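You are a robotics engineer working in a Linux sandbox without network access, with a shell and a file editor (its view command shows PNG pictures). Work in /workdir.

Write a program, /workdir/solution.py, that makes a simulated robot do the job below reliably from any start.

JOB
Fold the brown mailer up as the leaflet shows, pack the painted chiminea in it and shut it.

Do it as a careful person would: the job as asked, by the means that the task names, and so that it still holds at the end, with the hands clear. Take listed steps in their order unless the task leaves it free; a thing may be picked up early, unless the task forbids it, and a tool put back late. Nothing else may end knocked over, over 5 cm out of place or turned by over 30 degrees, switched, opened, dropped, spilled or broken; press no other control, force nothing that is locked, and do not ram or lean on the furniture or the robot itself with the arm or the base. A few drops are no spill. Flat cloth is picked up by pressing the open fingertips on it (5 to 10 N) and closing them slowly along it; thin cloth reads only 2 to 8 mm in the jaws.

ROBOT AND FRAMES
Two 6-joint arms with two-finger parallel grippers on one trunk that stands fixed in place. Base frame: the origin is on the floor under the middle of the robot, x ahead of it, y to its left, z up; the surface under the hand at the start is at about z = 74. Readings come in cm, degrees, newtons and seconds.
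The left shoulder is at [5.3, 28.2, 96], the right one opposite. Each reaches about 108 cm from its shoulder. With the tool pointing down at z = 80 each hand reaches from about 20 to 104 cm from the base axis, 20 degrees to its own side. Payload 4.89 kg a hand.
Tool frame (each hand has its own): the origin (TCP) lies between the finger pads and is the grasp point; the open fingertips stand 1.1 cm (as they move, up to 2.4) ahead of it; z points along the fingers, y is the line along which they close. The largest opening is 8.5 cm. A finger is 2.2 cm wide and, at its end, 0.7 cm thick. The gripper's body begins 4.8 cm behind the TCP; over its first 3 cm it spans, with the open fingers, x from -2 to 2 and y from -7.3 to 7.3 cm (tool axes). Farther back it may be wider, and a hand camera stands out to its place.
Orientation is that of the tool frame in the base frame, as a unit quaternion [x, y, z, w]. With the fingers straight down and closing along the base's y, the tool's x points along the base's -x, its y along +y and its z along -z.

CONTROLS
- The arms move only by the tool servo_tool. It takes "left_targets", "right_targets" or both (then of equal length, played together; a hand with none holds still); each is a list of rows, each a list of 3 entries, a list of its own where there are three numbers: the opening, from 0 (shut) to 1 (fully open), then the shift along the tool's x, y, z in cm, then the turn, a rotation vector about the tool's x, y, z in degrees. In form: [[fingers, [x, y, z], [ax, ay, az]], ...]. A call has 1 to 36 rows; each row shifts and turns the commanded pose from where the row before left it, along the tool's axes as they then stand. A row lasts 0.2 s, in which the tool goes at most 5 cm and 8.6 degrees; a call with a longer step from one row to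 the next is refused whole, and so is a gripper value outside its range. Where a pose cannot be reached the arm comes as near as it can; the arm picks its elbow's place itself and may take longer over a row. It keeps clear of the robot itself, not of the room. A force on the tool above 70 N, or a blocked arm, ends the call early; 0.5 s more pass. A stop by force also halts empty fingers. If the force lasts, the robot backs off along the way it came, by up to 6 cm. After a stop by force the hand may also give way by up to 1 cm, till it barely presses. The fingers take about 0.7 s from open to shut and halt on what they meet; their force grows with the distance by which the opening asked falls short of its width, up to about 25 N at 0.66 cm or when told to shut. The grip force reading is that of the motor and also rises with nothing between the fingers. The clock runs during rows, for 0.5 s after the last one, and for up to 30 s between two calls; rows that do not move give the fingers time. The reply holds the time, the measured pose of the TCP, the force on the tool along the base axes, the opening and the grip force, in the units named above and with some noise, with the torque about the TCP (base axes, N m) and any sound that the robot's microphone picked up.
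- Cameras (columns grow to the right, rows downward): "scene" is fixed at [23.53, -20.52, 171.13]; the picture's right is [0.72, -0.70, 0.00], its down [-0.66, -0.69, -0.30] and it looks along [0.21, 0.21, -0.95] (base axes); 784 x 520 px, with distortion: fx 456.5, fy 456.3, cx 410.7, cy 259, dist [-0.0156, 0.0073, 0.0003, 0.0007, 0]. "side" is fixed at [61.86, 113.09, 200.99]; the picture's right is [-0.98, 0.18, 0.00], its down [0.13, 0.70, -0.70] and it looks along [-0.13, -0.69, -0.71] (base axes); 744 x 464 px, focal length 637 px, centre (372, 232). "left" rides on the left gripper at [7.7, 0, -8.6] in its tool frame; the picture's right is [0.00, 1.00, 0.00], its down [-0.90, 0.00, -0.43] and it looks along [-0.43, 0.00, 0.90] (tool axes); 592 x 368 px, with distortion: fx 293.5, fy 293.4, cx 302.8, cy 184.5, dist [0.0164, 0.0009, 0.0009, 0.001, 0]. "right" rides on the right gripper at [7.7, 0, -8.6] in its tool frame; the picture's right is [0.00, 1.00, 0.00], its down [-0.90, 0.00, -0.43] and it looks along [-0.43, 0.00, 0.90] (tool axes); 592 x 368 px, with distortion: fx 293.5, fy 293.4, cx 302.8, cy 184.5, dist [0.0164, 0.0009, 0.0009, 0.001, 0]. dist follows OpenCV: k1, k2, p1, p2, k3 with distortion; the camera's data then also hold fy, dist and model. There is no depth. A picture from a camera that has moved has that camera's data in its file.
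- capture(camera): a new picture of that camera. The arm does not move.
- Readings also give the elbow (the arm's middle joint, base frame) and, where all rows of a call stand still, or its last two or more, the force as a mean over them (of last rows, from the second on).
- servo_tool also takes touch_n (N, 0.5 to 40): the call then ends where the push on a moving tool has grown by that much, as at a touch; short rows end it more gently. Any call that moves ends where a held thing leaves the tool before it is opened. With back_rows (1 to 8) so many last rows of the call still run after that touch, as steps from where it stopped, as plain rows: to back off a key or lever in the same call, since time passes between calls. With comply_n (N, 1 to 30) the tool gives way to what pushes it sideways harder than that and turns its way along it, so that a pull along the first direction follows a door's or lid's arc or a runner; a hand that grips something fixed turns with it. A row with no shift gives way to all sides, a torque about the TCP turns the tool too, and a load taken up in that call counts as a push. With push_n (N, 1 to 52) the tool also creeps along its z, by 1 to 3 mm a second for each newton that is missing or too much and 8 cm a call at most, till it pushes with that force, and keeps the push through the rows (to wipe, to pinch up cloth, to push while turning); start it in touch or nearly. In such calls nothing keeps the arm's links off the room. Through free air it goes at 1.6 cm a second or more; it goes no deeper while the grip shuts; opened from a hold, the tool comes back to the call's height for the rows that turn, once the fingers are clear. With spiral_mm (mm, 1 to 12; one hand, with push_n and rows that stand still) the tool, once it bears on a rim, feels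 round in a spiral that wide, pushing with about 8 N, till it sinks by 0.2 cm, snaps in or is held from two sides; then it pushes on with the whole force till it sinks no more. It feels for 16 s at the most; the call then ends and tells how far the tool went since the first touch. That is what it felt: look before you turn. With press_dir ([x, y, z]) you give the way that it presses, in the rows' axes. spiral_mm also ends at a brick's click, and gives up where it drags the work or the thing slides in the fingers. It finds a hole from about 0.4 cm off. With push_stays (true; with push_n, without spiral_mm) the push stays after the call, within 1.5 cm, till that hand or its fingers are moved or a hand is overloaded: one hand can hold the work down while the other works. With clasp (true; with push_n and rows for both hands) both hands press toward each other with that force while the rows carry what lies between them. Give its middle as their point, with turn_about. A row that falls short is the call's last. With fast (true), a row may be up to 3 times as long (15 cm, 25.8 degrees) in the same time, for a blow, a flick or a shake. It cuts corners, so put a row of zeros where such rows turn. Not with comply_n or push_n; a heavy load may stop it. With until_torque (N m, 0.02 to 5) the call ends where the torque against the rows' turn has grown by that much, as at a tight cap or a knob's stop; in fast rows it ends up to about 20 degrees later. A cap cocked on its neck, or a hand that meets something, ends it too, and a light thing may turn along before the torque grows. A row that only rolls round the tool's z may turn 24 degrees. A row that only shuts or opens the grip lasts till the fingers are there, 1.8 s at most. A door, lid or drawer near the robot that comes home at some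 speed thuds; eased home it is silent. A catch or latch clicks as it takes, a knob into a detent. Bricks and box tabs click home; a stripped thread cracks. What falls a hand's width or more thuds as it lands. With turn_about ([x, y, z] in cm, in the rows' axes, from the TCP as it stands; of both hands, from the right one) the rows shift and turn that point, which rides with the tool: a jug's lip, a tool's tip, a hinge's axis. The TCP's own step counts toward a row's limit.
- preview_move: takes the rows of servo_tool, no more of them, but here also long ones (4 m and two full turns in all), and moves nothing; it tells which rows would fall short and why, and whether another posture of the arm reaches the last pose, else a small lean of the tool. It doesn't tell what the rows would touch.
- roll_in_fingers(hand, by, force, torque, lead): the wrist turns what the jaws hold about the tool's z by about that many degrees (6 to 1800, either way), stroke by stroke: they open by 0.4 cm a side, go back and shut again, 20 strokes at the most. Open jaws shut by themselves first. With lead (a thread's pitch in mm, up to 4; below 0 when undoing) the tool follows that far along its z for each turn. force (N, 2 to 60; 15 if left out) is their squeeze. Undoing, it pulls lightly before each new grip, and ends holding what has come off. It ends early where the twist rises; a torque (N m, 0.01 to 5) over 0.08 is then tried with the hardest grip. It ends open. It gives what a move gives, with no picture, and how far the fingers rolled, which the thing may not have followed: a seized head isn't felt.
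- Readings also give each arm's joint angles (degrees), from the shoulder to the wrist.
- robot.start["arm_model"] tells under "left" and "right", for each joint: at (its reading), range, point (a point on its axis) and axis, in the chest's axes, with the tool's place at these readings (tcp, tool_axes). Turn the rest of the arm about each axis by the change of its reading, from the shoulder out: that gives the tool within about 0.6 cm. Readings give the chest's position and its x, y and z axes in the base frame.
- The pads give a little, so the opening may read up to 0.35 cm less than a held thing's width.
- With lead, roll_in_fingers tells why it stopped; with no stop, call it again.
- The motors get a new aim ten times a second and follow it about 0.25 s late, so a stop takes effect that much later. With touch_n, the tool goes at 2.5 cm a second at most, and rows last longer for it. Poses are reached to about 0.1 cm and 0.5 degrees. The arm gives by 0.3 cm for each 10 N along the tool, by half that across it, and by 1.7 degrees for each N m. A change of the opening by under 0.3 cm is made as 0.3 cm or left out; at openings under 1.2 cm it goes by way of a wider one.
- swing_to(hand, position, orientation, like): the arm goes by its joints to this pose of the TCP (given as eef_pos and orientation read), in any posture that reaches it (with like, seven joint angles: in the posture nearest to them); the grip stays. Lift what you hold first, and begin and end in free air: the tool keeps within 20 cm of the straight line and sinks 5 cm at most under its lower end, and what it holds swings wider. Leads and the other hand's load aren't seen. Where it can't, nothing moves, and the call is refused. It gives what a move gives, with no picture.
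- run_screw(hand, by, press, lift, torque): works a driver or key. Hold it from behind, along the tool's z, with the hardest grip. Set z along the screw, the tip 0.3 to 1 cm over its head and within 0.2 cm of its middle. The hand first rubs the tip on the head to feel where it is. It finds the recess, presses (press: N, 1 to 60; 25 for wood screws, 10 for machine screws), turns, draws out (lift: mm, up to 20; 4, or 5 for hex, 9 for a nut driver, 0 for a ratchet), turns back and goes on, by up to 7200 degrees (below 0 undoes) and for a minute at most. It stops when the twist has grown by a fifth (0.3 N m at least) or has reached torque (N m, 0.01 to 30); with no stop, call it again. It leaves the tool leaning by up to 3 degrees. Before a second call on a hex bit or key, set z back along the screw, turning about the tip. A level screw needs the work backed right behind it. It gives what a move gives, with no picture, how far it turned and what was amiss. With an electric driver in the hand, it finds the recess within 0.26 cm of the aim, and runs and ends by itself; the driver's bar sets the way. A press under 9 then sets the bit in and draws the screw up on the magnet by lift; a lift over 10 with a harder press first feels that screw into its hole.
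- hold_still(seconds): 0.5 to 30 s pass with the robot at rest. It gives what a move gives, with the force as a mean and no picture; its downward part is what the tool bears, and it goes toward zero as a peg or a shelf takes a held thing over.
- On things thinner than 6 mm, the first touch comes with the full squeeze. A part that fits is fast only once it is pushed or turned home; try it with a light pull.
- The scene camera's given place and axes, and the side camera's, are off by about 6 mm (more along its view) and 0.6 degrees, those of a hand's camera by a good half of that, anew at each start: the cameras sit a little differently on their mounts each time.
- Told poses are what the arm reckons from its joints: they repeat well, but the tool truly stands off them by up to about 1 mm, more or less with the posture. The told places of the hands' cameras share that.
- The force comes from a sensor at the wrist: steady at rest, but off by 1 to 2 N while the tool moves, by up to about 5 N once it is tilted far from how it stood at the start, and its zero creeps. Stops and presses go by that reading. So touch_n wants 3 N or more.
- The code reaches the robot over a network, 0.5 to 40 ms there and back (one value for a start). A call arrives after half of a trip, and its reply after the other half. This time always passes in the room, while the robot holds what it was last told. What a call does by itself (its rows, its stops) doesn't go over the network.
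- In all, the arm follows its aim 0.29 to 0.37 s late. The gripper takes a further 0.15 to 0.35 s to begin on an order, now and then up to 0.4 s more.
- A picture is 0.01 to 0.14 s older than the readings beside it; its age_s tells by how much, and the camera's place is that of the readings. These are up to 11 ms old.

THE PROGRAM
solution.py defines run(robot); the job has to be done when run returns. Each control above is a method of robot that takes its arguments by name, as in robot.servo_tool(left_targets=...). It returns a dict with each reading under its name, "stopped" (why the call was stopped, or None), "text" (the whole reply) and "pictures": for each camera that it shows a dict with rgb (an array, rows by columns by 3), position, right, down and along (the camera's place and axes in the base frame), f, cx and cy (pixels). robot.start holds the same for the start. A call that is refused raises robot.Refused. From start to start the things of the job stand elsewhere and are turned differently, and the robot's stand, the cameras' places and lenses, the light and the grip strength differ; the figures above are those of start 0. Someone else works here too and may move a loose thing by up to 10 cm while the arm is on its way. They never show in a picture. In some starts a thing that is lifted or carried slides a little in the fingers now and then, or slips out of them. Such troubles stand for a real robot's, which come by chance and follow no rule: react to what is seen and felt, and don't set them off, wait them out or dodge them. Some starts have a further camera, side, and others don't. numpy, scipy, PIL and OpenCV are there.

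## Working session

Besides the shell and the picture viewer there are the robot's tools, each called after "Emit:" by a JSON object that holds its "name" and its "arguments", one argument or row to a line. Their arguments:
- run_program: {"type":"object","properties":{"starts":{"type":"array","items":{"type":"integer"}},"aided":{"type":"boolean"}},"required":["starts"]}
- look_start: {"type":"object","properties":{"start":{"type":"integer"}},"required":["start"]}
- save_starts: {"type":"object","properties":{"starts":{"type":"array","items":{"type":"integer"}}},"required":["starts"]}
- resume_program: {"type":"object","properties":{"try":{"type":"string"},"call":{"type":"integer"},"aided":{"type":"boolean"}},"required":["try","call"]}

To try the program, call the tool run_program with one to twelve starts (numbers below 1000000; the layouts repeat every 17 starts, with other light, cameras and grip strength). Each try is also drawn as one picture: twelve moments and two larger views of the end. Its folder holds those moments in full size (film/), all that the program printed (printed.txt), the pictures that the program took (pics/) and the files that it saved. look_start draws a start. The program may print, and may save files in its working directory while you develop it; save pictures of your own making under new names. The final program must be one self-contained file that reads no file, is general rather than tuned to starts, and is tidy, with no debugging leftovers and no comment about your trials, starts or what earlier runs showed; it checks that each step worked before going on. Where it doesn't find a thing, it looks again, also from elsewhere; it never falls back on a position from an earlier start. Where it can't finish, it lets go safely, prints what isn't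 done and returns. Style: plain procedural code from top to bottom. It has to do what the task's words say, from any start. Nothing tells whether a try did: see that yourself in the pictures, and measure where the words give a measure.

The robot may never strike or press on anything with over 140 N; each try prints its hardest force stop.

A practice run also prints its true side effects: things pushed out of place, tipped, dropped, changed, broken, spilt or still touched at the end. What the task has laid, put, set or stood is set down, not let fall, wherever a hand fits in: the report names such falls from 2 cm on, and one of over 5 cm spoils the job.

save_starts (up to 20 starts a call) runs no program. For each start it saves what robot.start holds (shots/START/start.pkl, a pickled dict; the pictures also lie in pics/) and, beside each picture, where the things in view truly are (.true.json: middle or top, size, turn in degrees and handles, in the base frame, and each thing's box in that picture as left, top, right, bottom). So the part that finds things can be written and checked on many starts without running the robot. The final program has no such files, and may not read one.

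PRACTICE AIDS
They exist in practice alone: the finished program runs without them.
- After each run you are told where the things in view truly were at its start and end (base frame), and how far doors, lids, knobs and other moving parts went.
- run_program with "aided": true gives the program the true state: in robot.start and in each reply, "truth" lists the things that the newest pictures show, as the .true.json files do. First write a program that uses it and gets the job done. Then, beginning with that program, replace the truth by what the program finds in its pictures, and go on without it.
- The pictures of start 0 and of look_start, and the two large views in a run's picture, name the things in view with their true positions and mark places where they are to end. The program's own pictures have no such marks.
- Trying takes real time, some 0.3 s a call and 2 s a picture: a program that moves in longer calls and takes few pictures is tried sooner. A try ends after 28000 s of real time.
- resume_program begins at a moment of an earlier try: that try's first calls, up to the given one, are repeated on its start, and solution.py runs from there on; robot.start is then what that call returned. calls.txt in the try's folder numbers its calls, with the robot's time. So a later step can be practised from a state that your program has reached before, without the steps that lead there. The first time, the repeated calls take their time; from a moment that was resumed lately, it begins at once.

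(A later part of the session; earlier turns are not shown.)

```bash
cd /workdir && cat dev/p3_fold.py
```

```text
# ---------------------------------------------------------------- moving the chiminea

def see_chiminea():
    """A close look where the chiminea was last seen; failing that, a look over the table first."""
    for shift in (None, 0, 6, -4):
        if shift is not None:
            S['chiminea'] = find_chiminea(views_of_table(shift))
        for _ in range(2):
            if S['chiminea']:
                last = S['chiminea'][0]
                S['chiminea'] = find_chiminea([photograph(last, 36, 10)])
                if S['chiminea'] and np.linalg.norm(S['chiminea'][0] - last) < 4:
                    return S['chiminea']
    raise RuntimeError('the chiminea is not found')


def pick_chiminea():
    """Grips the chiminea across the foot of its neck and lifts it a little. Returns the way from its middle
    on the ground to the TCP, in tool axes."""
    middle, neck = see_chiminea()
    inside = all(abs(in_box(middle)[:2]) < (LONG, WIDE))
    axes = tool(twist=(neck + 70) % 180 - 70)
    grasp = middle + toward(neck) * 1.6 + UP * (2.95 + .28 * inside), axes, 5.1
    travel('right', shifted(grasp, UP * (7 if inside else 4)))
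    if feel_for('right', grasp, .5, 6):
        raise RuntimeError('the fingers met something over the chiminea')
    if not 2 < set_grip('right', 0) < 4.6:
        raise RuntimeError('the chiminea is not in the fingers')
    S['picked at'] = S['right']
    return (grasp[0] - middle - UP * .28 * inside) @ axes


def carry_chiminea(path, place):
    """Carries the chiminea along the path and lowers it to the place. It is let go only where it stands."""
    move('right', path + [shifted(place, UP * 1.2)], 3., rest=2, carrying=True)
    if grip_width('right') < 1.5:
        raise RuntimeError('the chiminea slipped out of the fingers')
    feel_for('right', shifted(place, -UP * .4), .15, 4)
    set_grip('right', grip_width('right') + .9)
    rise('right', 3)


def move_chiminea(carry):
    """Picks the chiminea up and hands it to the carrying step; if that fails, sets down what is still held."""
    offset = pick_chiminea()
    try:
        carry(offset)
    except RuntimeError:
        resync('right')
        if grip_width('right') > 1.5 and S['right'][2] == 0:
            travel('right', shifted(S['picked at'], UP * 3), 12)
            feel_for('right', shifted(S['picked at'], -UP * .4), .2, 4)
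        raise


def is_out_of_the_way(points):
    """Which base points lie clear of the blank's way to the work place, and of the hands that fold it there."""
    corners = [in_base((0, 4.1, 0)), vec(lid_station() + 4.1, WORK_Y, TABLE), vec(WORK_X + 4.1, WORK_Y, TABLE)]
    way = np.vstack([np.linspace(corners[i], corners[i + 1], 8) for i in (0, 1)])
    clear = np.linalg.norm(points[..., None, :] - way, axis=-1).min(axis=-1) > 26
    return clear & ((abs(points[..., 0] - WORK_X) > 8) | (points[..., 1] < WORK_Y - 42))


def carry_aside(offset):
    points, room = S['points'], S['room']
    score = np.minimum(room, 11) - .08 * np.linalg.norm(points - S['chiminea'][0], axis=-1)
    usable = (room > 5.5) & (points[..., 1] < WORK_Y) & (cv2.erode(np.uint8(is_out_of_the_way(points)), np.ones((5, 5))) > 0)
    if not usable.any():
        raise RuntimeError('there is no room to lay the chiminea aside')
    spot = points[usable][np.argmax(score[usable])]
    axes = S['right'][1]
    carry_chiminea([shifted(S['right'], UP * 1.2)], (spot + axes @ offset, axes, 0.))
    S['chiminea'] = spot, S['chiminea'][1]


def carry_into_mailer(offset):
    """Low over the table to the mailer's right side, over the wall and down onto the middle of its floor."""
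    axes = box_axes() @ tool(twist=180)

    def holding(x, y, z):
        return in_base((x, y, z)) + axes @ offset, axes, 0.

    path = [shifted(S['right'], UP * 1.2)]
    if abs(in_box(S['right'][0])[0]) > LONG or abs(in_box(S['right'][0])[1]) > WIDE:
        path += [holding(16, -1.5, 1.2), holding(16, -1.5, 7.5), holding(0, -1.5, 7.5), holding(0, -.6, 2.5)]
    carry_chiminea(path, holding(0, -.6, .28))
    move('right', [shifted(S['right'], box_axes() @ vec(0, -1.2, 6))], 2.)
    S['chiminea'] = in_base((0, -.6, 0)), S['chiminea'][1]


def is_packed():
    """Whether the chiminea lies on the floor, clear of where the wings and the tuck flap come down."""
    middle, neck = see_chiminea()
    neck -= FIT['yaw']
    extent = 4 * abs(toward(neck)[:2]) + 2.3 * abs(toward(neck + 90)[:2])
    return all(abs(in_box(middle)[:2]) + extent < (6.8, 4.5))


# ---------------------------------------------------------------- raising the front wall, the back wall and the lid

def turn_up(hand, edge, azimuth, length, last, width=OPEN, lean=3):
    """Raises a flat panel to the angle `last`. One finger's pad, pressed to the table and against the cut edge,
    draws the edge up by friction; the first stroke leaves a gap under it and the second folds it."""
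    out = toward(azimuth)

    def pad(u, z):
        return edgewise(vec(*edge, 0) + out * u + UP * z, azimuth, lean, width, width / 2)

    travel(hand, pad(.9, 1.2))
    unloaded = force(hand)
    if not feel_for(hand, pad(.9, -.5), .15, 3):
        raise RuntimeError('the table is not felt beside the card')
    ground = fingertips(hand)[2] - width / 2 * sin(lean)
    strokes = 0
    for _ in range(6):
        u, push = .55, 0
        move(hand, [pad(.9, ground), pad(u, ground - .08)])
        for _ in range(9):
            u -= np.clip((7 - push) / 25, .08, .25)
            move(hand, [pad(u, ground - .08)], rest=3)
            push = (force(hand) - unloaded) @ out
            if push > 5.8:
                break
        top = 45 if strokes else 36
        angles = np.linspace(0, top, top // 5 + 1)[1:]
        radii = length - np.minimum(angles, 30) / 150
        move(hand, [pad(u - length + r * cos(a), ground + r * sin(a)) for r, a in zip(radii, angles)])
        strokes += np.linalg.norm(force(hand) - unloaded) > 2
        if strokes == 2:
            move(hand, [pad(length * (cos(a) - 1) + .1, ground + .7 * length) for a in np.linspace(55, last, 6)], rest=2)
            return
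        height = ground + length * sin(top)
        move(hand, [pad(u + .3, height), pad(u + 1.2, height), pad(.9, ground + .3)], rest=2)
    raise RuntimeError('the edge of the card did not come up')


def wall_point(x, end, angle, radius, out=.14):
    """A point on the outer face of the front wall (end -1) or the back wall (end 1), folded by the angle."""
    return vec(x, end * (WIDE + radius * cos(angle) + out * sin(angle)), .14 + radius * sin(angle) - out * cos(angle))


def pusher(point, azimuth, lean):
    """Shut fingers that push away from the azimuth, their leading corner at the point."""
    return edgewise(point, azimuth, lean, 0., -.55)


def overfold(hand, x, end):
    """Presses a wall nearly flat onto the floor and keeps it there, so that it springs back to upright."""
    for angle in range(150, 200, 6):
        move(hand, [pusher(wall_point(x, end, angle, 4.5), 90 * end, 18)], rest=2)
        push = np.linalg.norm(force(hand))
        if push > 42 or (push > 12 and fingertips(hand)[2] < 1.73):
            break
    call('hold_still', seconds=10)


def front_side():
    """The side of the hand that best reaches the front wall."""
    return -1 if cos(FIT['yaw']) < -.42 else 1


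def fold_front_wall():
    side = front_side()
    hand, holder, x = HAND[side], HAND[-side], 3 * side
    go_aside(hand)
    hold_down(holder, edgewise((-1.5 * side, .7, .28), 90, 50), 26)
    if FIT['front'] < 25:
        turn_up(hand, (x, -WIDE - HIGH), -90, HIGH, 75)
        move(hand, [edgewise((x, -10.2, z), -90, 3, OPEN, OPEN / 2) for z in (4, 7)])
    travel(hand, pusher((x, -10.4, 7), -90, 5), 7)
    arc = [pusher(wall_point(x, -1, angle, 4.5), -90, 18) for angle in range(90, 141, 10)]
    move(hand, [pusher((x, y, z), -90, lean) for y, z, lean in ((-10.4, 1.2, 5), (-9.4, 1.6, 5), (-7.6, 2.9, 10))] + arc)
    overfold(hand, x, -1)
    move(hand, arc[::-1] + [pusher((x, -6.5, 4.2), -90, 12), pusher((x, -6.5, 7), -90, 3)])
    go_aside(hand)
    go_aside(holder)


def lid_station():
    """How far out the mailer may lie while its lid is still flat, with room for a hand behind it."""
    return min(WORK_X, S['back edge'] - 27.5)


def slide_mailer(x):
    """Takes the mailer by its front wall, slides it to the work place at this x and turns it square."""
    side = front_side()
    hand = HAND[side]
    go_aside(HAND[-side])
    grasp = edgewise((2.6 * side, -WIDE, 1.6), -90, 0, 3.4)
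    travel(hand, shifted(grasp, UP * 5.4))
    if feel_for(hand, grasp, .5, 6) or not .12 < set_grip(hand, 0) < .6:
        raise RuntimeError('the front wall is not in the fingers')
    position, axes, _ = S[hand]
    pivot, goal = in_base((0, 4.1, 0)), vec(x, WORK_Y, TABLE) + toward(WORK_YAW + 90) * 4.1
    total = (WORK_YAW - FIT['yaw'] + 180) % 360 - 180
    turns = [turn(UP * angle) for angle in np.linspace(0, total, int(abs(total) / 7) + 2)]
    try:
        move(hand, [(goal + each @ (position - pivot), each @ axes, 0.) for each in turns], 2.5, 7., 2, carrying=True)
    finally:
        turned = S[hand][1] @ axes.T
        FIT['x'], FIT['y'], _ = S[hand][0] + turned @ (in_base((0, 0, 0)) - position)
        FIT['yaw'] = (FIT['yaw'] + np.degrees(np.arctan2(turned[1, 0], turned[0, 0])) + 180) % 360 - 180
    set_grip(hand, 3.4, 3)
    rise(hand, 9)


def lies_at(x):
    return np.hypot(FIT['x'] - x, FIT['y'] - WORK_Y) < 1 and abs(FIT['yaw'] - WORK_YAW) < 3


def fold_back_wall():
    """The tuck flap, turned up, is the handle by which the lid and the back wall are drawn over."""
    x = -2

    def handle(angle, width=0.):
        crease = wall_point(x, 1, angle, np.interp(angle, (0, 20), (15.06, 14.85)), 0)
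        return edgewise(crease + UP * 1.8, 90, 0, width)

    start = max(FIT['back'], 0)
    if start < 10:
        hold_down('right', edgewise((2.5, 12.3, .28), -90, 50), 26)
        turn_up('left', (x, 24.6), 90, 4.41, 90)
        closing = [edgewise((x, 20.79 - w / 2, 1.9), 90, 0, w) for w in (8.5, 8.5, 7.2, 6, 4.7, 3.4, 2.1)]
        move('left', closing + [edgewise((x, 20.19, 1.9), 90, 0, 2.1)], rest=2)
        set_grip('left', 0)
        rise('right', 8)
    hold_down('right', at((12.7, -2, .28), tool(20, -90, 90)), 26)
    if 10 <= start < 60:
        travel('left', shifted(handle(start, 6), UP * 5), 22)
        move('left', [handle(start, 6)], 1.)
        set_grip('left', 0)
    if start < 60:
        if not .12 < grip_width('left') < .6:
            raise RuntimeError('the tuck flap is not in the fingers')
        move('left', [handle(angle) for angle in np.arange(125, start + 2, -5)[::-1]], carrying=True)
        call('hold_still', seconds=8)
        move('left', [handle(angle) for angle in range(115, 74, -10)] + [handle(75, 4.2)] * 4)
        move('left', [edgewise((x, 9, 21), 90, 0, 4.2), edgewise((x, 18, 21), 90)], rest=2)
    else:
        travel('left', edgewise((x, 18, 21), 90), 22)
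    x = 3
    leans = {60: 40, 75: 40, 90: 38, 100: 33, 110: 27, 120: 22, 130: 18, 140: 18}
    arc = [pusher(wall_point(x, 1, angle, 4.5), 90, lean) for angle, lean in leans.items()]
    move('left', [pusher((x, 18, 16), 90, 20), pusher((x, 13, 7), 90, 35)] + arc)
    overfold('left', x, 1)
    away = [pusher((x, y, z), 90, lean) for y, z, lean in ((12, 6, 35), (19, 12, 15), (19, 22, 3))]
    move('left', arc[:1:-1] + away, 2.5)
    go_aside('left')
    resync('right')
    move('right', [shifted(S['right'], box_axes() @ vec(3, -3, 14))], rest=2)


# ---------------------------------------------------------------- ears and side walls

def hold_floor(side):
    """The other hand presses on the floor, leaning away from the side that is worked on."""
    go_aside(HAND[side])
    azimuth = 90 + 90 * side
    hold_down(HAND[-side], at((-1.5 * side, -1.3, .28), tool(25, azimuth, azimuth + 180)), 20)


def sweep(side, end, crease, radius, z, lean, veer):
    """Poses of shut fingers that swing a flap inward about its upright crease at the given corner."""
    poses = []
    for angle in np.linspace(0, 168, 13):
        gap = 1.1 * abs(cos(angle)) + .45 * sin(angle) + .05
        x, y = crease + radius * cos(angle) + gap * sin(angle), WIDE - radius * sin(angle) + gap * cos(angle)
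        azimuth = 90 - 90 * side - side * np.interp(angle, (110, 168), (0, veer))
        poses.append(edgewise((side * x, end * y, z), azimuth, lean))
    return poses


def fold_ear(side, end):
    hand, azimuth = HAND[side], 90 - 90 * side
    hold_floor(side)
    travel(hand, edgewise((side * 17, end * 11.5, 4.5), azimuth, 48), 12)
    behind = [edgewise((side * x, end * y, z), azimuth, 48) for x, y, z in ((15, 11.5, 2.5), (10.9, 11.5, 1), (10.9, 7.5, 1))]
    move(hand, behind + sweep(side, end, 7.97, 3.6, 1., 48, 12 if end > 0 else 0), rest=2)
    call('hold_still', seconds=2)
    move(hand, [shifted(S[hand], box_axes() @ vec(side * x, -end * y, z)) for x, y, z in ((0, 1.2, 2), (2, 2, 7.5))], rest=2)
    go_aside(hand)
    go_aside(HAND[-side])


def roll_side_wall(side):
    """Raises the side flap, and rolls its top and inner wall over the ears, down into the box."""
    hand, azimuth = HAND[side], 90 - 90 * side

    def inner(x, z, width, lean):
        return edgewise((side * x, 0, z), azimuth, lean, width, -width / 2)

    if sum(FIT[hand + part] for part in (' outer', ' top', ' inner')) < 28:
        turn_up(hand, (19.35 * side, 0), azimuth, 5.5, 80, 6.4, 4)
        move(hand, [edgewise((side * x, 0, z), azimuth, 4, 6.4, 3.2) for x, z in ((20, 4), (26, 7))], rest=2)
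    else:
        travel(hand, inner(23, 9, 0, 10))
    move(hand, [inner(23, 4, 0, 30), inner(21.5, .7, 0, 42)], rest=2)
    under = ((9.4, 6, 42, 0), (8.6, 12, 42, 0), (8.3, 22, 40, 0), (8.2, 32, 35, 0), (8.2, 42, 30, 1),
             (8.2, 52, 25, 2), (8.2, 62, 20, 3), (8.2, 72, 15, 4), (8.2, 84, 10, 4.8))
    move(hand, [inner(LONG + radius * cos(angle) + .55 * cos(lean), .14 + radius * sin(angle) - .55 * sin(lean), width, lean)
                for radius, angle, lean, width in under], 1.)
    path = [inner(x, z, 4.8, 10) for x, z in ((7.5, 8.4), (6, 8.1), (4.9, 7.2), (4.3, 6.3), (4, 5.45))]
    for angle in np.linspace(10, 79, 12):
        x, z = 7.65 - 3.65 * cos(angle) - .14 * sin(angle), 5.24 - 3.65 * sin(angle) + .14 * cos(angle)
        path.append(inner(x, z, np.interp(angle, (10, 40), (8.75, 8.6)) - x, np.interp(angle, (20, 60), (10, 0))))
    move(hand, path, 2.)


def fold_side_wall(side):
    """Rolls the side in; then, with the fingers astride it, the palm presses its top till the tab clicks home."""
    hand = HAND[side]

    def astride(y, z, lean, width):
        return at((side * (8.55 - np.clip(width, 1.1, 1.8) / 2), y, z), tool(lean, -90, 90), width)

    hold_floor(side)
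    S['clicked'] = False
    if is_rolled_in(side):
        travel(hand, astride(0, 7, 0, 2.6))
    else:
        roll_side_wall(side)
    move(hand, [astride(0, 1.9, 0, 1.8), astride(1.5, 2.3, 25, 1.8), astride(3.4, 2.5, 50, 1.8)], 1., 5.)
    move(hand, [astride(3.4, 1.95, 50, 1.8)], .5, rest=2)
    move(hand, [astride(3.4, 1.95, 50, 1.3), astride(3.4, 1.95, 50, .55)], rest=5)
    if grip_width(hand) < .7:
        raise RuntimeError('the inner wall is not between the fingers')
    for z in np.arange(1.2, -1, -.3):
        move(hand, [astride(3.4, z, 50, .55)], rest=2)
        if S['clicked'] or force(hand)[2] > 50:
            break
    if S['clicked']:
        S['locked'] |= {hand + ' outer', hand + ' top', hand + ' inner', 'front', 'back'}
    move(hand, [astride(3.4, .6, 50, 1.3)], rest=4)
    move(hand, [astride(3.4, 2.6, 50, 1.3), astride(3.4, 2.6, 50, 2.5)], rest=2)
    move(hand, [astride(1, 8, 30, 2.5)], rest=2)
    go_aside(hand)
    go_aside(HAND[-side])


def is_rolled_in(side):
    return all(FIT[HAND[side] + part] > 75 for part in (' outer', ' top', ' inner'))


# ---------------------------------------------------------------- the lid

def lid_lean():
    """How far the lid leans back from upright."""
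    return 90 - FIT['back'] - FIT['lid']


def lid_grip(side, lean, along, width, tuck=0., beyond=0.):
    """Fingers from above astride the lid that leans back by `lean`, their tips `along` it from its crease
    and `beyond` that along the tuck flap, which is folded by `tuck`."""
    def upward(angle):
        return vec(0, sin(angle), cos(angle))

    point = vec(2.5 * side, WIDE, HIGH + .14) + upward(lean) * along + upward(lean - tuck) * beyond
    return at(point, tool(lean - tuck, 90, 90 + 90 * side), width)


def take_lid(side, along):
    """Pinches the tuck flap from above, the fingertips this far from the lid's crease."""
    hand, lean = HAND[side], lid_lean()
    travel(hand, lid_grip(side, lean - 4, 17, 5), 24)
    move(hand, [lid_grip(side, lean, 14, 5), lid_grip(side, lean, along, 4)], 2.5, rest=1)
    if not .12 < set_grip(hand, 0) < .7:
        raise RuntimeError('the lid is not in the fingers')


def fold_wing(side):
    """The other hand holds the lid upright while this one swings the wing in."""
    hand, holder, azimuth, lean = HAND[side], HAND[-side], 90 - 90 * side, lid_lean()

    def finger(x, y, z):
        return edgewise((side * x, y, z), azimuth, 65)

    go_aside(hand)
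    take_lid(-side, 8.2)
    move(holder, [lid_grip(-side, angle, 8.2, 0) for angle in np.linspace(lean, 0, 5)[1:]], rest=2, carrying=True)
    travel(hand, finger(18, 5, 14.2), 18)
    move(hand, [finger(15, 7.5, 12.2), finger(10.5, 7.3, 11.2)] + sweep(side, 1, 7.2, 3.3, 11.2, 65, 10), 2., rest=2)
    call('hold_still', seconds=2)
    move(hand, [finger(4.5, 1, 11.2), finger(5, -1.5, 11.2), finger(14, -2, 14.2)], 2., rest=2)
    go_aside(hand)
    move(holder, [lid_grip(-side, angle, 8.2, 0) for angle in np.linspace(0, .8 * lean, 5)[1:]], rest=1)
    set_grip(holder, 3)
    move(holder, [lid_grip(-side, .8 * lean, 17, 3)], 2.5, rest=1)
    rise(holder, 3)


def hold_left_wall():
    hold_down('left', edgewise((-7.75, -1, HIGH + .28), 180, 40), 14)


def fold_tuck_flap():
    def on_tuck(lean, tuck, width=0., beyond=1.7):
        return lid_grip(1, lean, DEEP, width, tuck, beyond)

    go_aside('right')
    hold_left_wall()
    take_lid(1, DEEP + 1.7)
    lean = lid_lean()
    move('right', [on_tuck(np.interp(tuck, (0, 60), (lean, 25)), tuck) for tuck in np.linspace(0, 105, 15)[1:]], swing=6., rest=4)
    back = [on_tuck(15, tuck) for tuck in np.linspace(105, 55, 7)[1:]]
    move('right', back + [on_tuck(15, 55, 3)] * 4 + [on_tuck(15, 55, 3, 7)], swing=6., rest=2)
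    move('right', [shifted(S['right'], box_axes() @ vec(0, -2, 7))], rest=2)
    go_aside('left')


def straddle(lid, tuck, lean=None, width=None, gap=0., reach=2.6):
    """One fingertip on the lid, which is `lid` degrees from shut, and the other on the tuck flap, folded by `tuck`."""
    def forward(angle):
        return vec(0, -cos(angle), sin(angle))

    def outward(angle):
        return vec(0, sin(angle), cos(angle))

    crease = vec(0, WIDE, HIGH + .14) + forward(lid) * DEEP
    rear = crease - forward(lid) * 3.5 + outward(lid) * (.14 + gap)
    span = crease + forward(lid - tuck) * reach + outward(lid - tuck) * .14 - rear
    lean = np.degrees(np.arctan2(span[2], -span[1])) if lean is None else lean
    width = np.linalg.norm(span) if width is None else width
    return at(rear + forward(lean) * width / 2, tool(lean, 90, 180), width)


def shut_lid():
    """The rear finger brings the lid down while the front one curls the tuck flap in behind the front wall."""
    go_aside('right')
    hold_left_wall()
    first = max(90 + lid_lean(), 100)
    leaning = ((first, 10, 2), (first, 10, .6), (95, 12, 0), (85, 16, 0), (75, 22, 0), (65, 28, 0), (54, 34, 0))
    path = [straddle(lid, 55, lean, 8.2, gap) for lid, lean, gap in leaning]
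    travel('right', shifted(path[0], UP * 11))
    move('right', path, 2.5, rest=1)
    move('right', [straddle(54, 55, 34, 5.8)], rest=4)
    for lid, tuck in ((52, 55), (48, 66), (44, 78), (40, 90), (36, 100), (33, 110), (30, 118), (26, 118), (22, 118), (19, 115)):
        move('right', [straddle(lid, tuck)], 1., 4., 2)
    for lid, lean, width in ((19, -25, 5.5), (15, -15, 6.5), (10, -8, 6.5), (5, -3, 6.5), (0, 0, 6.5), (-3, 0, 6.5)):
        move('right', [straddle(lid, 90, lean, width)], 1., 4., 3)
        if lid > 0 and force('right')[2] > 12:
            raise RuntimeError('the lid does not go down freely')
    call('hold_still', seconds=15)
    move('right', [shifted(S['right'], UP * 8)], 1., rest=2)
    go_aside('right')
    go_aside('left')


# ---------------------------------------------------------------- the job

def until_done(what, done, step, *arguments, expected=None):
    """Does a step and looks at the result, again if need be, until it is done."""
    for _ in range(4):
        if done():
            return
        try:
            step(*arguments)
        except RuntimeError as error:
            print('While trying to %s: %s' % (what, error))
            free_hands()
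        if expected is not None:
            inspect(expected)
    if not done():
        raise RuntimeError('could not ' + what)


def bring_to(x):
    until_done('slide the mailer into place', lambda: lies_at(x), slide_mailer, x, expected={})


def fold_ears(end, station):
    for side, hand in HAND.items():
        name = hand + (' back ear' if end > 0 else ' front ear')
        bring_to(station)
        until_done('fold the ' + name, lambda: FIT[name] > 60, fold_ear, side, end, expected={name: 90})


def clear_the_way():
    S['chiminea'] = find_chiminea(survey())
    until_done('lay the chiminea aside', lambda: is_out_of_the_way(see_chiminea()[0]), move_chiminea, carry_aside)
    inspect({})


def raise_walls():
    until_done('fold the front wall', lambda: FIT['front'] > 85, fold_front_wall,
               expected={'front': 95, 'left front ear': -45, 'right front ear': -45})
    bring_to(lid_station())
    until_done('fold the back wall', lambda: FIT['back'] > 85, fold_back_wall,
               expected={'back': 95, 'lid': -20, 'tuck': 5, 'left back ear': -45, 'right back ear': -45})


def fold_all_ears():
    fold_ears(1, min(WORK_X, S['back edge'] - 19))
    fold_ears(-1, WORK_X)


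def fold_side_walls():
    for side, hand in HAND.items():
        bring_to(WORK_X)
        until_done('lock the %s wall' % hand, lambda: is_rolled_in(side) and hand + ' inner' in S['locked'],
                   fold_side_wall, side, expected={hand + ' outer': 89, hand + ' top': 91, hand + ' inner': 88})


def pack_chiminea():
    until_done('pack the chiminea', is_packed, move_chiminea, carry_into_mailer, expected={})


def fold_lid_flaps():
    for side, hand in HAND.items():
        until_done('fold the %s wing' % hand, lambda: FIT[hand + ' wing'] > 70, fold_wing, side,
                   expected={'lid': -15, hand + ' wing': 93})
    until_done('fold the tuck flap', lambda: FIT['tuck'] > 35, fold_tuck_flap, expected={'lid': -15, 'tuck': 54})


def shut_mailer():
    until_done('shut the lid', lambda: FIT['lid'] > 84, shut_lid, expected={'lid': 90, 'tuck': 88})


STEPS = (('find the mailer and make room for it', clear_the_way),
         ('raise the front and back walls', raise_walls),
         ('fold the ears in', fold_all_ears),
         ('roll the side walls in', fold_side_walls),
         ('pack the chiminea', pack_chiminea),
         ('fold the wings and the tuck flap', fold_lid_flaps),
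         ('shut the lid', shut_mailer))


def begin(robot):
    S.clear()
    S.update(robot=robot, reply=robot.start, locked=set())
    FIT.update(dict.fromkeys([*PANELS, *MOUNT], 0.), x=WORK_X, y=WORK_Y, yaw=WORK_YAW)
    for hand in HAND.values():
        resync(hand)


def run(robot):
    begin(robot)
    for number, (_, step) in enumerate(STEPS):
        try:
            step()
        except (RuntimeError, robot.Refused) as error:
            print('Stopped: %s. Not done: %s.' % (error, '; '.join(what for what, _ in STEPS[number:])))
            break
    else:
        print('The mailer is folded, packed and shut.')
    free_hands()
```

```bash
cd /workdir && cat dev/harness.py dev/off.py dev/build.py solution.py
```

```text
import sys, os, pickle, re, time, numpy as np
sys.path.insert(0, '/workdir/dev')
import core
from core import *
np.set_printoptions(precision=2, suppress=True, linewidth=200)
H = {'n': 0, 'truth': {}, 'fmax': 0}
NAMES = {'front': 'front wall', 'back': 'back wall', 'lid': 'lid', 'tuck': 'tuck flap'}
for h in ('left', 'right'):
    NAMES.update({h + ' front ear': h + ' front ear', h + ' back ear': h + ' back ear', h + ' wing': h + ' lid wing', h + ' outer': h + ' outer wall', h + ' top': h + ' wall top', h + ' inner': h + ' inner wall'})
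def short(n): return ''.join(w[0] for w in n.split()).title() if ' ' in n else n[0].upper()
def log(*a): open('dev.txt', 'a').write(' '.join(map(str, a)) + '\n')
def note(r):
    for t in r.get('truth', []) or []:
        old = H['truth'].get(t['name']); t = dict(t); t['n'] = H['n']; H['truth'][t['name']] = t
        if old and 'size' in t and 'centre' in t:
            d = np.linalg.norm(np.subtract(t['centre'], old['centre']))
            if d > 1: log('   moved', H['n'], t['name'], old['centre'], '->', t['centre'], t.get('yaw'), t.get('tilt'))
_call = core.call
def call(name, **k):
    H['n'] += 1
    r = _call(name, **k); note(r)
    f = sys._getframe(1); st = []
    while f and len(st) < 4: st.append('%s:%d' % (f.f_code.co_name, f.f_lineno)); f = f.f_back
    ex = [l for l in r['text'].split('\n') if l.strip() and not l.startswith(('time_s', 'left_', 'right_', 'chest', 'truth')) and 'joints allow' not in l and 'stops so far' not in l and 'as much as was asked' not in l]
    if ex and name != 'capture': log('   #%d' % H['n'], st[1:3], *ex)
    hs = [h for h in ('left', 'right') if h + '_targets' in k]
    line = '#%d t=%.0f %s %s' % (H['n'], r.get('time_s', 0), name, ' '.join(st[1:]))
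    if name != 'capture':
        for h in ('left', 'right'):
            line += ' |%s%s %s F%s w%.2f' % ('*' if h in hs else '', h[0], fingertips(h), force(h).round(1), grip_width(h))
        H['fmax'] = max(H['fmax'], *[np.linalg.norm(force(h)) for h in ('left', 'right')])
    T = H['truth']
    line += ' | ' + ' '.join('%s=%.0f' % (short(n), T['brown mailer ' + m]['now']) for n, m in NAMES.items() if 'brown mailer ' + m in T and abs(T['brown mailer ' + m]['now']) > 1.5 and T['brown mailer ' + m]['n'] == H['n'])
    m = T.get('brown mailer')
    if m and m['n'] == H['n']: line += ' box %s %s t%s' % (in_box(vec(*m['centre']))[:2].round(1), round(m['yaw'] - FIT['yaw']), m['tilt'])
    open('log.txt', 'a').write(line + ' ' + str(r.get('stopped') or '')[:50] + '\n')
    return r
core.call = call
def true_pose():
    T = H['truth']; m = T.get('brown mailer')
    if not m: return None
    P, Q = [(0, 0)], [m['centre'][:2]]
    for n in ('left outer', 'right outer', 'left inner', 'right inner', 'left top', 'right top', 'lid', 'tuck'):
        t = T.get('brown mailer ' + NAMES[n])
        if t and t['n'] >= m['n'] - 2 and abs(t['pivot'][2] - 74.14) < .12:
            P.append(PANELS[n][1]); Q.append(t['pivot'][:2])
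    P, Q = np.array(P, float), np.array(Q, float); yaw = m['yaw']
    if len(P) > 3:
        p, q = P - P.mean(0), Q - Q.mean(0); yaw = np.degrees(np.arctan2((p[:, 0] * q[:, 1] - p[:, 1] * q[:, 0]).sum(), (p * q).sum()))
    return vec(*(Q - P @ turn(UP * yaw)[:2, :2].T).mean(0), TABLE), yaw
_refine = core.refine
def refine(v, s):
    H['share'] = _refine(v, s); return H['share']
core.refine = refine
def report(tag):
    T = H['truth']; tp = true_pose()
    e = 'err %s %.1f' % (in_box(tp[0])[:2], tp[1] - FIT['yaw']) if tp else ''
    fo = ' '.join('%s=%.0f/%s' % (short(n), FIT[n], '%.0f' % T['brown mailer ' + m]['now'] if 'brown mailer ' + m in T else '?') for n, m in NAMES.items() if FIT[n] and (not T or 'brown mailer ' + m not in T or abs(T['brown mailer ' + m]['now'] - FIT[n]) > 2.5 or n in ('front', 'back', 'lid') or n in H.get('exp', ())))
    log(H['n'], 't=%.0f' % S['reply']['time_s'], tag, '(%.1f %.1f %.1f) sh%.2f' % (FIT['x'], FIT['y'], FIT['yaw'], H['share']), e, fo, 'Fmax %.0f' % H['fmax']); H['fmax'] = 0
def save():
    pickle.dump(({k: v for k, v in S.items() if k != 'robot'}, FIT, H), open('ck_%d.pkl' % H['n'], 'wb'))
def load(robot, run, n):
    s, f, h = pickle.load(open('/workdir/runs/%s/ck_%d.pkl' % (run, n), 'rb'))
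    S.update(s); FIT.update(f); H.update(h); S['robot'] = robot; S['reply'] = robot.start
_inspect = core.inspect
def inspect(e):
    H['exp'] = list(e); pickle.dump((dict(FIT), e, set(S['locked'])), open('pre_%d.pkl' % H['n'], 'wb'))
    try: _inspect(e)
    finally: report(sys._getframe(1).f_locals.get('what', 'inspect')); save()
core.inspect = inspect
_survey = core.survey
def survey():
    v = _survey(); report('survey'); log('   mount', vec(*[FIT[k] for k in MOUNT]), 'back edge', S['back edge'])
    cv2.imwrite('room.png', np.uint8(np.clip(S['room'] * 20, 0, 200) + 50 * is_out_of_the_way(S['points']))); return v
core.survey = survey
_see = core.see_chiminea
def see_chiminea():
    m, neck = _see(); t = H['truth'].get('painted chiminea')
    log('   chim', H['n'], m[:2], round(neck), *(('err', (vec(*t['centre']) - m)[:2], round((t['yaw'] + 90 - neck + 180) % 360 - 180), 'tilt', t['tilt']) if t else ()))
    return m, neck
core.see_chiminea = see_chiminea
def dprint(*a): log('>>', H['n'], *a); print(*a)
core.print = dprint
def steps(first=0, last=99):
    try:
        for what, step in STEPS[first:last]: step()
        core.free_hands()
    except RuntimeError as e:
        dprint('FAILED', e)
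import sys,glob,json,time; sys.path.insert(0,'/workdir/dev')
from core import *
import core, vis
np.set_printoptions(precision=2,suppress=True,linewidth=200)
def ld(f): return read_picture(vis.load(f),'right')
def overlay(v,f,k=1):
    c=vis.load(f); im=cv2.undistort(c['rgb'],v['lens'],c['dist'])[:,:,::-1].copy()
    im[~v['seen']]//=2; im=cv2.resize(im,None,fx=k,fy=k,interpolation=cv2.INTER_CUBIC)
    for p in outlines(v,FIT): cv2.polylines(im,[np.int32(((p+.5)*k-.5)*16)],True,(0,255,0),1,cv2.LINE_AA,4)
    return im
def reset(): FIT.clear(); FIT.update(dict.fromkeys(list(PANELS)+MOUNT,0.),x=WORK_X,y=WORK_Y,yaw=0.)
import glob
open('/workdir/dev/core.py','w').write(''.join(open(f).read() for f in sorted(glob.glob('/workdir/dev/p[0-9]_*.py'))))
import sys; sys.path.insert(0,'/workdir/dev')
import harness as h
def run(robot):
    h.note(robot.start); h.begin(robot); h.steps()
```

```bash
cd /workdir && cat runs/066_start33/dev.txt; ls runs/066_start33 runs/066_start33/pics | head -120; sed -n 1,400p dev/stages.py | grep -n "def " 
```

```text
12 t=22 survey (31.1 16.1 -79.4) sh0.96 err [-0.   -0.21] -0.0  Fmax 2
   mount [-0.12  0.02 -0.17  0.02  0.24 -0.47] back edge 58.5
   chim 14 [ 38.85 -10.13] 19 err [-0.25 -0.07] 1 tilt 0
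   chim 16 [ 38.86 -10.15] 19 err [-0.26 -0.05] 1 tilt 0
   moved 20 painted chiminea [38.6, -10.2, 75.3] -> [36.2, -17.0, 76.5] -71.0 0
   moved 21 painted chiminea [36.2, -17.0, 76.5] -> [36.3, -17.1, 75.3] -71.0 0
   chim 25 [ 36.58 -17.04] 19 err [-0.28 -0.06] 0 tilt 0
29 t=55 inspect (31.0 16.1 -79.4) sh0.92 err [ 0.01 -0.16] 0.0  Fmax 1
75 t=158 fold the front wall (31.2 16.1 -78.9) sh0.97 err [ 0.01 -0.16] -0.1 F=93/96 Lfe=-42/-44 Rfe=-42/-44 Fmax 27
   moved 79 brown mailer [31.1, 16.0, 74.2] -> [30.9, 10.0, 74.2] -90.0 0
86 t=184 slide the mailer into place (31.0 10.0 -89.8) sh0.96 err [ 0.02 -0.16] -0.0 F=87/90 Fmax 1
   #90 ['hold_down:214', 'fold_back_wall:770'] right hand out of reach, approached as far as the arm can: row 2 (row 2: the arm would meet the robot's body; short by 0.0 cm and 0.0 degrees)
>> 90 While trying to fold the back wall: the right hand was stopped: out of reach
96 t=216 fold the back wall (30.9 10.0 -89.8) sh0.89 err [ 0.05 -0.15] -0.0 F=87/90 B=6/-0 L=-14/0 T=27/-0 Lbe=-13/0 Rbe=-5/0 Fmax 14
   #100 ['hold_down:214', 'fold_back_wall:770'] right hand out of reach, approached as far as the arm can: row 2 (row 2: the arm would meet the robot's body; short by 0.0 cm and 0.0 degrees)
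>> 100 While trying to fold the back wall: the right hand was stopped: out of reach
106 t=247 fold the back wall (30.9 10.0 -89.8) sh0.88 err [ 0.04 -0.11] 0.0 F=87/90 B=6/-0 L=-14/0 T=27/0 Lbe=-11/0 Rbe=-5/0 Fmax 14
   #110 ['hold_down:214', 'fold_back_wall:770'] right hand out of reach, approached as far as the arm can: row 2 (row 2: the arm would meet the robot's body; short by 0.0 cm and 0.0 degrees)
>> 110 While trying to fold the back wall: the right hand was stopped: out of reach
116 t=279 fold the back wall (30.8 10.0 -89.8) sh0.90 err [ 0.04 -0.13] -0.0 F=87/90 B=5/-0 L=-12/0 T=27/0 Lbe=-4/0 Rbe=-5/0 Fmax 14
   #120 ['hold_down:214', 'fold_back_wall:770'] right hand out of reach, approached as far as the arm can: row 2 (row 2: the arm would meet the robot's body; short by 0.0 cm and 0.0 degrees)
>> 120 While trying to fold the back wall: the right hand was stopped: out of reach
126 t=310 fold the back wall (30.7 10.0 -89.8) sh0.91 err [ 0.05 -0.14] -0.0 F=87/90 B=5/-0 L=-13/0 T=27/0 Lbe=-4/0 Rbe=-4/0 Fmax 15
>> 126 FAILED could not fold the back wall
runs/066_start33:
calls.txt
ck_106.pkl
ck_116.pkl
ck_126.pkl
ck_29.pkl
ck_75.pkl
ck_86.pkl
ck_96.pkl
dev.txt
film
film.png
log.txt
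pics
pre_102.pkl
pre_112.pkl
pre_122.pkl
pre_25.pkl
pre_71.pkl
pre_81.pkl
pre_92.pkl
printed.txt
room.png
solution.py

runs/066_start33/pics:
000_left.json
000_left.png
000_right.json
000_right.png
000_scene.json
000_scene.png
000_side.json
000_side.png
003_right.json
003_right.png
006_right.json
006_right.png
009_right.json
009_right.png
013_right.json
013_right.png
016_right.json
016_right.png
018_right.json
018_right.png
021_right.json
021_right.png
032_right.json
032_right.png
035_right.json
035_right.png
038_right.json
038_right.png
095_right.json
095_right.png
098_right.json
098_right.png
109_right.json
109_right.png
111_right.json
111_right.png
121_right.json
121_right.png
123_right.json
123_right.png
133_right.json
133_right.png
135_right.json
135_right.png
145_right.json
145_right.png
147_right.json
147_right.png
157_right.json
157_right.png
159_right.json
159_right.png
2:def d2(az): return A(np.cos(np.radians(az)), np.sin(np.radians(az)), 0)
4:def other(h): return 'left' if h == 'right' else 'right'
5:def transit(h, pose, z=14, **k):
10:def hold(h, pt, R, n=22, g=0., z=.28, top=14):
15:def lead(p, az, th, roll, g):
18:def mean(h): return S['box'][1].T @ np.array(S['r'].get(h + '_mean force', S['r'][h + '_contact_force']))
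19:def pad(p, az, th=3, g=1., roll=None):
23:def turn_up(h, E, az, L, top=90, n=7, first=33, names=(), ztop=14, roll=None, tries=6, g=1., th=3):
51:def against(H, az, L, phi, depth, th, roll, g):
58:def carry(h, c1, yaw1, via=None, **k):
63:    def pose(Kw, yaw):
71:def boxerr():
74:def park_chim(to, yaw1):
85:def wallpt(X, Y, sgn, phi, r, out=.14):
89:def shut(p, az, th, roll=None):
93:def pinch_top(h, X, Y, sgn, R, z):
96:def look(): cap('side'); truebox()
97:def seat(h, sgn, n=10):
100:def front_wall():
109:def lid_up():
117:def lid_over(X=-2):
129:def front_over(h='left'):
137:def grip_wall(h, X=2.6, top=14):
141:def let_go(h):
143:def sd(a): return np.sin(np.radians(a))
144:def cd(a): return np.cos(np.radians(a))
145:def ear_path(s, t, top=172, r=3.6, z=1.0):
152:def floor_pose(s): return (-1.5 * s, -1.3), lean(25, 90 + 90 * s, 180)
153:def ears(s, top=172):
161:def inner(s, X, z, w, th):
165:def roll_path(s, w=4.8):
173:def ski(s):
176:def seat(h, sgn, n=30):
179:def seat(h, sgn, n=35):
182:def flatten(h, X, sgn, secs=12, r=4.5):
189:def lid_up():
197:def lid_over(X=-2):
208:def front_over(h='right'):
216:def flatten(h, X, sgn, th, secs=10, r=4.5):
224:def front_wall():
237:def let_go(h):
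239:def grip_wall(h, X=2.6, top=14):
243:def lid_up():
251:def lid_over(X=-2):
264:def tilt(bx, by, ydir):
267:def lid_over(X=-2):
279:def ear_path(s, t, top=172, r=3.6, z=1.0):
286:def ear_path(s, t, top=168, r=3.6, z=1.0):
295:def ears(s, top=168, secs=2):
303:def ski(s):
307:def astride(s, Y, z, th, w):
309:def side(s):
311:    def rep(t): print(S['n'], t, tip(h), fbox(h), raw(n + 'o', n + 't', n + 'i'), S['r'][h + '_grip_width'])
327:def aside(h):
331:def ear(s, t, top=168, secs=2):
337:def aside(h):
341:def holder(h):
343:def recarry(x, y):
345:def side(s):
347:    def rep(t): print(S['n'], t, tip(h), fbox(h), raw(n + 'o', n + 't', n + 'i'), S['r'][h + '_grip_width'])
363:def roll_path(s):
372:def side(s, wq=.55, verbose=False):
374:    def rep(t): print(S['n'], t, tip(h), fbox(h), raw(n + 'o', n + 't', n + 'i'), S['r'][h + '_grip_width'], S['r'][h + '_grasp_force'])
392:def pack():
```

```bash
cd /workdir && cat /tmp/t.py; head -30 runs/066_start33/calls.txt; tail -5 runs/066_start33/calls.txt; head -20 runs/066_start33/log.txt | cut -c1-220
```

```text
import sys; sys.path.insert(0,'/workdir/dev')
from off import *
ims=[]; acc=[]
for s in (22,27,29,30,20):
  fs=[f for f in sorted(glob.glob('runs/065_start%d/pics/*.png'%s)) if '/000' not in f]
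  m=json.load(open('runs/065_start%d/truth.json'%s))['brown mailer']
  for g in ((0,1,2),(4,5,6)):
    reset(); V=[ld(fs[i]) for i in g]; t=time.time()
    search(V[:1],range(-180,180,5)); a=vec(FIT['x'],FIT['y'],FIT['yaw'])-vec(*m['centre'][:2],m['yaw']); t1=time.time()
    q=refine(V[:1],{}); q2=refine(V,dict(zip(MOUNT,(.4,)*6)))
    print(s,a,'%.2f %.2f'%(q,q2),vec(FIT['x'],FIT['y'],FIT['yaw'])-vec(*m['centre'][:2],m['yaw']),vec(*[FIT[k] for k in MOUNT]),'%.1f %.1f'%(t1-t,time.time()-t1))
    for v in V[1:2]:
        P=grid((0,0),27,.05,0); P=vec(FIT['x'],FIT['y'],74.28)+P@box_axes().T
        w,k=from_above([v],P,'light'); u,k=from_above([v],P,'warmth'); acc.append((w,u,k))
  ims.append(overlay(V[1],fs[5]))
cv2.imwrite('/tmp/a.png',np.vstack([np.hstack(ims[:2]),np.hstack(ims[2:4])]))
w=sum(a[0] for a in acc)/np.maximum(sum(a[2]*1 for a in acc),1); u=sum(a[1] for a in acc)/np.maximum(sum(a[2]*1 for a in acc),1)
np.save('/tmp/u.npy',u); np.save('/tmp/w.npy',w)
im=np.uint8(np.clip(np.dstack([w*(1-u*.8),w*(1-u*.3),w*(1+u*.4)])*170,0,255))
for n,(p,c,a,o) in PANELS.items(): cv2.polylines(im,[np.int32((np.array(o)+27)*20*16)],True,(0,255,0),1,cv2.LINE_AA,4)
cv2.imwrite('/tmp/b.png',im[300:1060,120:960][::-1])
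1 2.1 s servo_tool
2 5.0 s servo_tool
3 5.0 s capture
4 6.9 s servo_tool
5 6.9 s capture
6 10.2 s servo_tool
7 10.3 s capture
8 12.3 s servo_tool
9 16.3 s servo_tool
10 16.4 s capture
11 21.9 s servo_tool
12 21.9 s capture
13 25.9 s servo_tool
14 26.0 s capture
15 27.5 s servo_tool
16 27.5 s capture
17 29.8 s servo_tool
18 32.3 s servo_tool
19 34.4 s servo_tool
20 36.3 s servo_tool
21 38.9 s servo_tool
22 41.0 s servo_tool
23 42.3 s servo_tool
24 45.4 s servo_tool
25 45.4 s capture
26 49.5 s servo_tool
27 49.5 s capture
28 55.0 s servo_tool
29 55.0 s capture
30 58.7 s servo_tool
122 301.0 s servo_tool
123 304.9 s servo_tool
124 304.9 s capture
125 310.4 s servo_tool
126 310.4 s capture
#1 t=2 servo_tool go_aside:200 survey:496 survey:73 |*l [-36.02  -4.05  22.9 ] F[-0.2 -0.3 -0.4] w8.50 |r [15.04  9.88 29.73] F[-0.1  0.3 -0.4] w8.50 |  box [ -6.  -15.1] 11 t0 
#2 t=5 servo_tool travel:178 photograph:310 views_of_table:489 |l [-36.02  -4.02  22.9 ] F[ 0.   0.3 -0.2] w8.50 |*r [-0.01 -0.61 39.64] F[-1.  -0.7 -0.9] w8.50 |  box [ -6.  -15.1] 11 t0 
#3 t=0 capture photograph:311 views_of_table:489 survey:497 |  box [ -6.  -15.1] 11 t0 
#4 t=7 servo_tool travel:178 photograph:310 views_of_table:489 |l [-36.01  -4.02  22.89] F[ 0.   0.1 -0.2] w8.50 |*r [-0.01  7.34 37.11] F[-0.3  0.7 -0.5] w8.50 |  box [ -6.  -15.1] 11 t0 
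#5 t=0 capture photograph:311 views_of_table:489 survey:497 |  box [ -6.  -15.1] 11 t0 
#6 t=10 servo_tool travel:178 photograph:310 views_of_table:489 |l [-36.    -4.01  22.9 ] F[ 0.3 -0.1 -0.3] w8.50 |*r [32.03  1.58 39.64] F[-0.7 -0.3 -0.8] w8.50 |  box [ -6.  -15.1] 11 t0 
#7 t=0 capture photograph:311 views_of_table:489 survey:497 |  box [ -6.  -15.1] 11 t0 
#8 t=12 servo_tool go_aside:200 views_of_mailer:454 survey:499 |*l [-33.36  17.56  22.91] F[-0.3 -0.3 -0.3] w8.50 |r [40.33  9.4  39.64] F[-1.3 -0.1 -0.9] w8.50 |  box [-0.1  0. ] 0 t0 
#9 t=16 servo_tool travel:178 photograph:310 views_of_mailer:456 |l [-33.34  17.54  22.92] F[ 0.5 -0.6 -0.3] w8.50 |*r [-8.7  -0.8  24.59] F[-0.8  0.5 -0.3] w8.50 |  box [-0.1  0. ] 0 t0 
#10 t=0 capture photograph:311 views_of_mailer:456 survey:499 |  box [-0.1  0. ] 0 t0 
#11 t=22 servo_tool travel:178 photograph:310 views_of_mailer:456 |l [-33.35  17.54  22.92] F[ 0.4 -0.7 -0.2] w8.50 |*r [ 8.06 -4.05 24.61] F[-0.4  0.5 -0.4] w8.50 |  box [-0.1  0. ] 0 t0 
#12 t=0 capture photograph:311 views_of_mailer:456 survey:499 |  box [-0.1  0. ] 0 t0 
#13 t=26 servo_tool travel:178 photograph:310 see_chiminea:560 |l [-33.22  17.36  22.92] F[ 0.5 -0.6 -0.2] w8.50 |*r [26.59 -0.79 23.68] F[-0.8 -0.2 -0.9] w8.50 |  box [ 0.  -0.2] 0 t0 
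#14 t=0 capture photograph:311 see_chiminea:560 see_chiminea:78 |  box [ 0.  -0.2] 0 t0 
#15 t=28 servo_tool travel:178 photograph:310 see_chiminea:560 |l [-33.23  17.36  22.92] F[ 0.5 -0.6 -0.1] w8.50 |*r [26.5  -0.8  23.69] F[-0.9 -0.  -1.2] w8.50 |  box [ 0.  -0.2] 0 t0 
#16 t=0 capture photograph:311 see_chiminea:560 see_chiminea:78 |  box [ 0.  -0.2] 0 t0 
#17 t=30 servo_tool travel:178 pick_chiminea:573 move_chiminea:594 |l [-33.23  17.36  22.92] F[ 0.4 -0.5 -0.4] w8.50 |*r [26.95  4.43  4.98] F[-0.5  0.6 -0.4] w5.11 |  box [ 0.  -0.2] 0 t0 
#18 t=32 servo_tool feel_for:206 pick_chiminea:574 move_chiminea:594 |l [-33.22  17.36  22.92] F[ 0.4 -0.6 -0.3] w8.50 |*r [26.92  4.44  0.91] F[-0.2 -0.2  0. ] w5.11 |  box [ 0.  -0.2] 0 t0 
#19 t=34 servo_tool set_grip:184 pick_chiminea:576 move_chiminea:594 |l [-33.23  17.36  22.92] F[ 0.4 -0.5 -0.4] w8.50 |*r [26.92  4.44  0.59] F[-0. -0.  0.] w3.29 |  box [ 0.  -0.2] 0 t0 
#20 t=36 servo_tool carry_chiminea:584 carry_aside:621 move_chiminea:596 |l [-33.22  17.37  22.92] F[ 0.4 -0.5 -0.5] w8.50 |*r [33.2   0.83  1.78] F[ 0.1 -0.  -1. ] w3.29 |  box [ 0.  -0.2] 0 t0 
```

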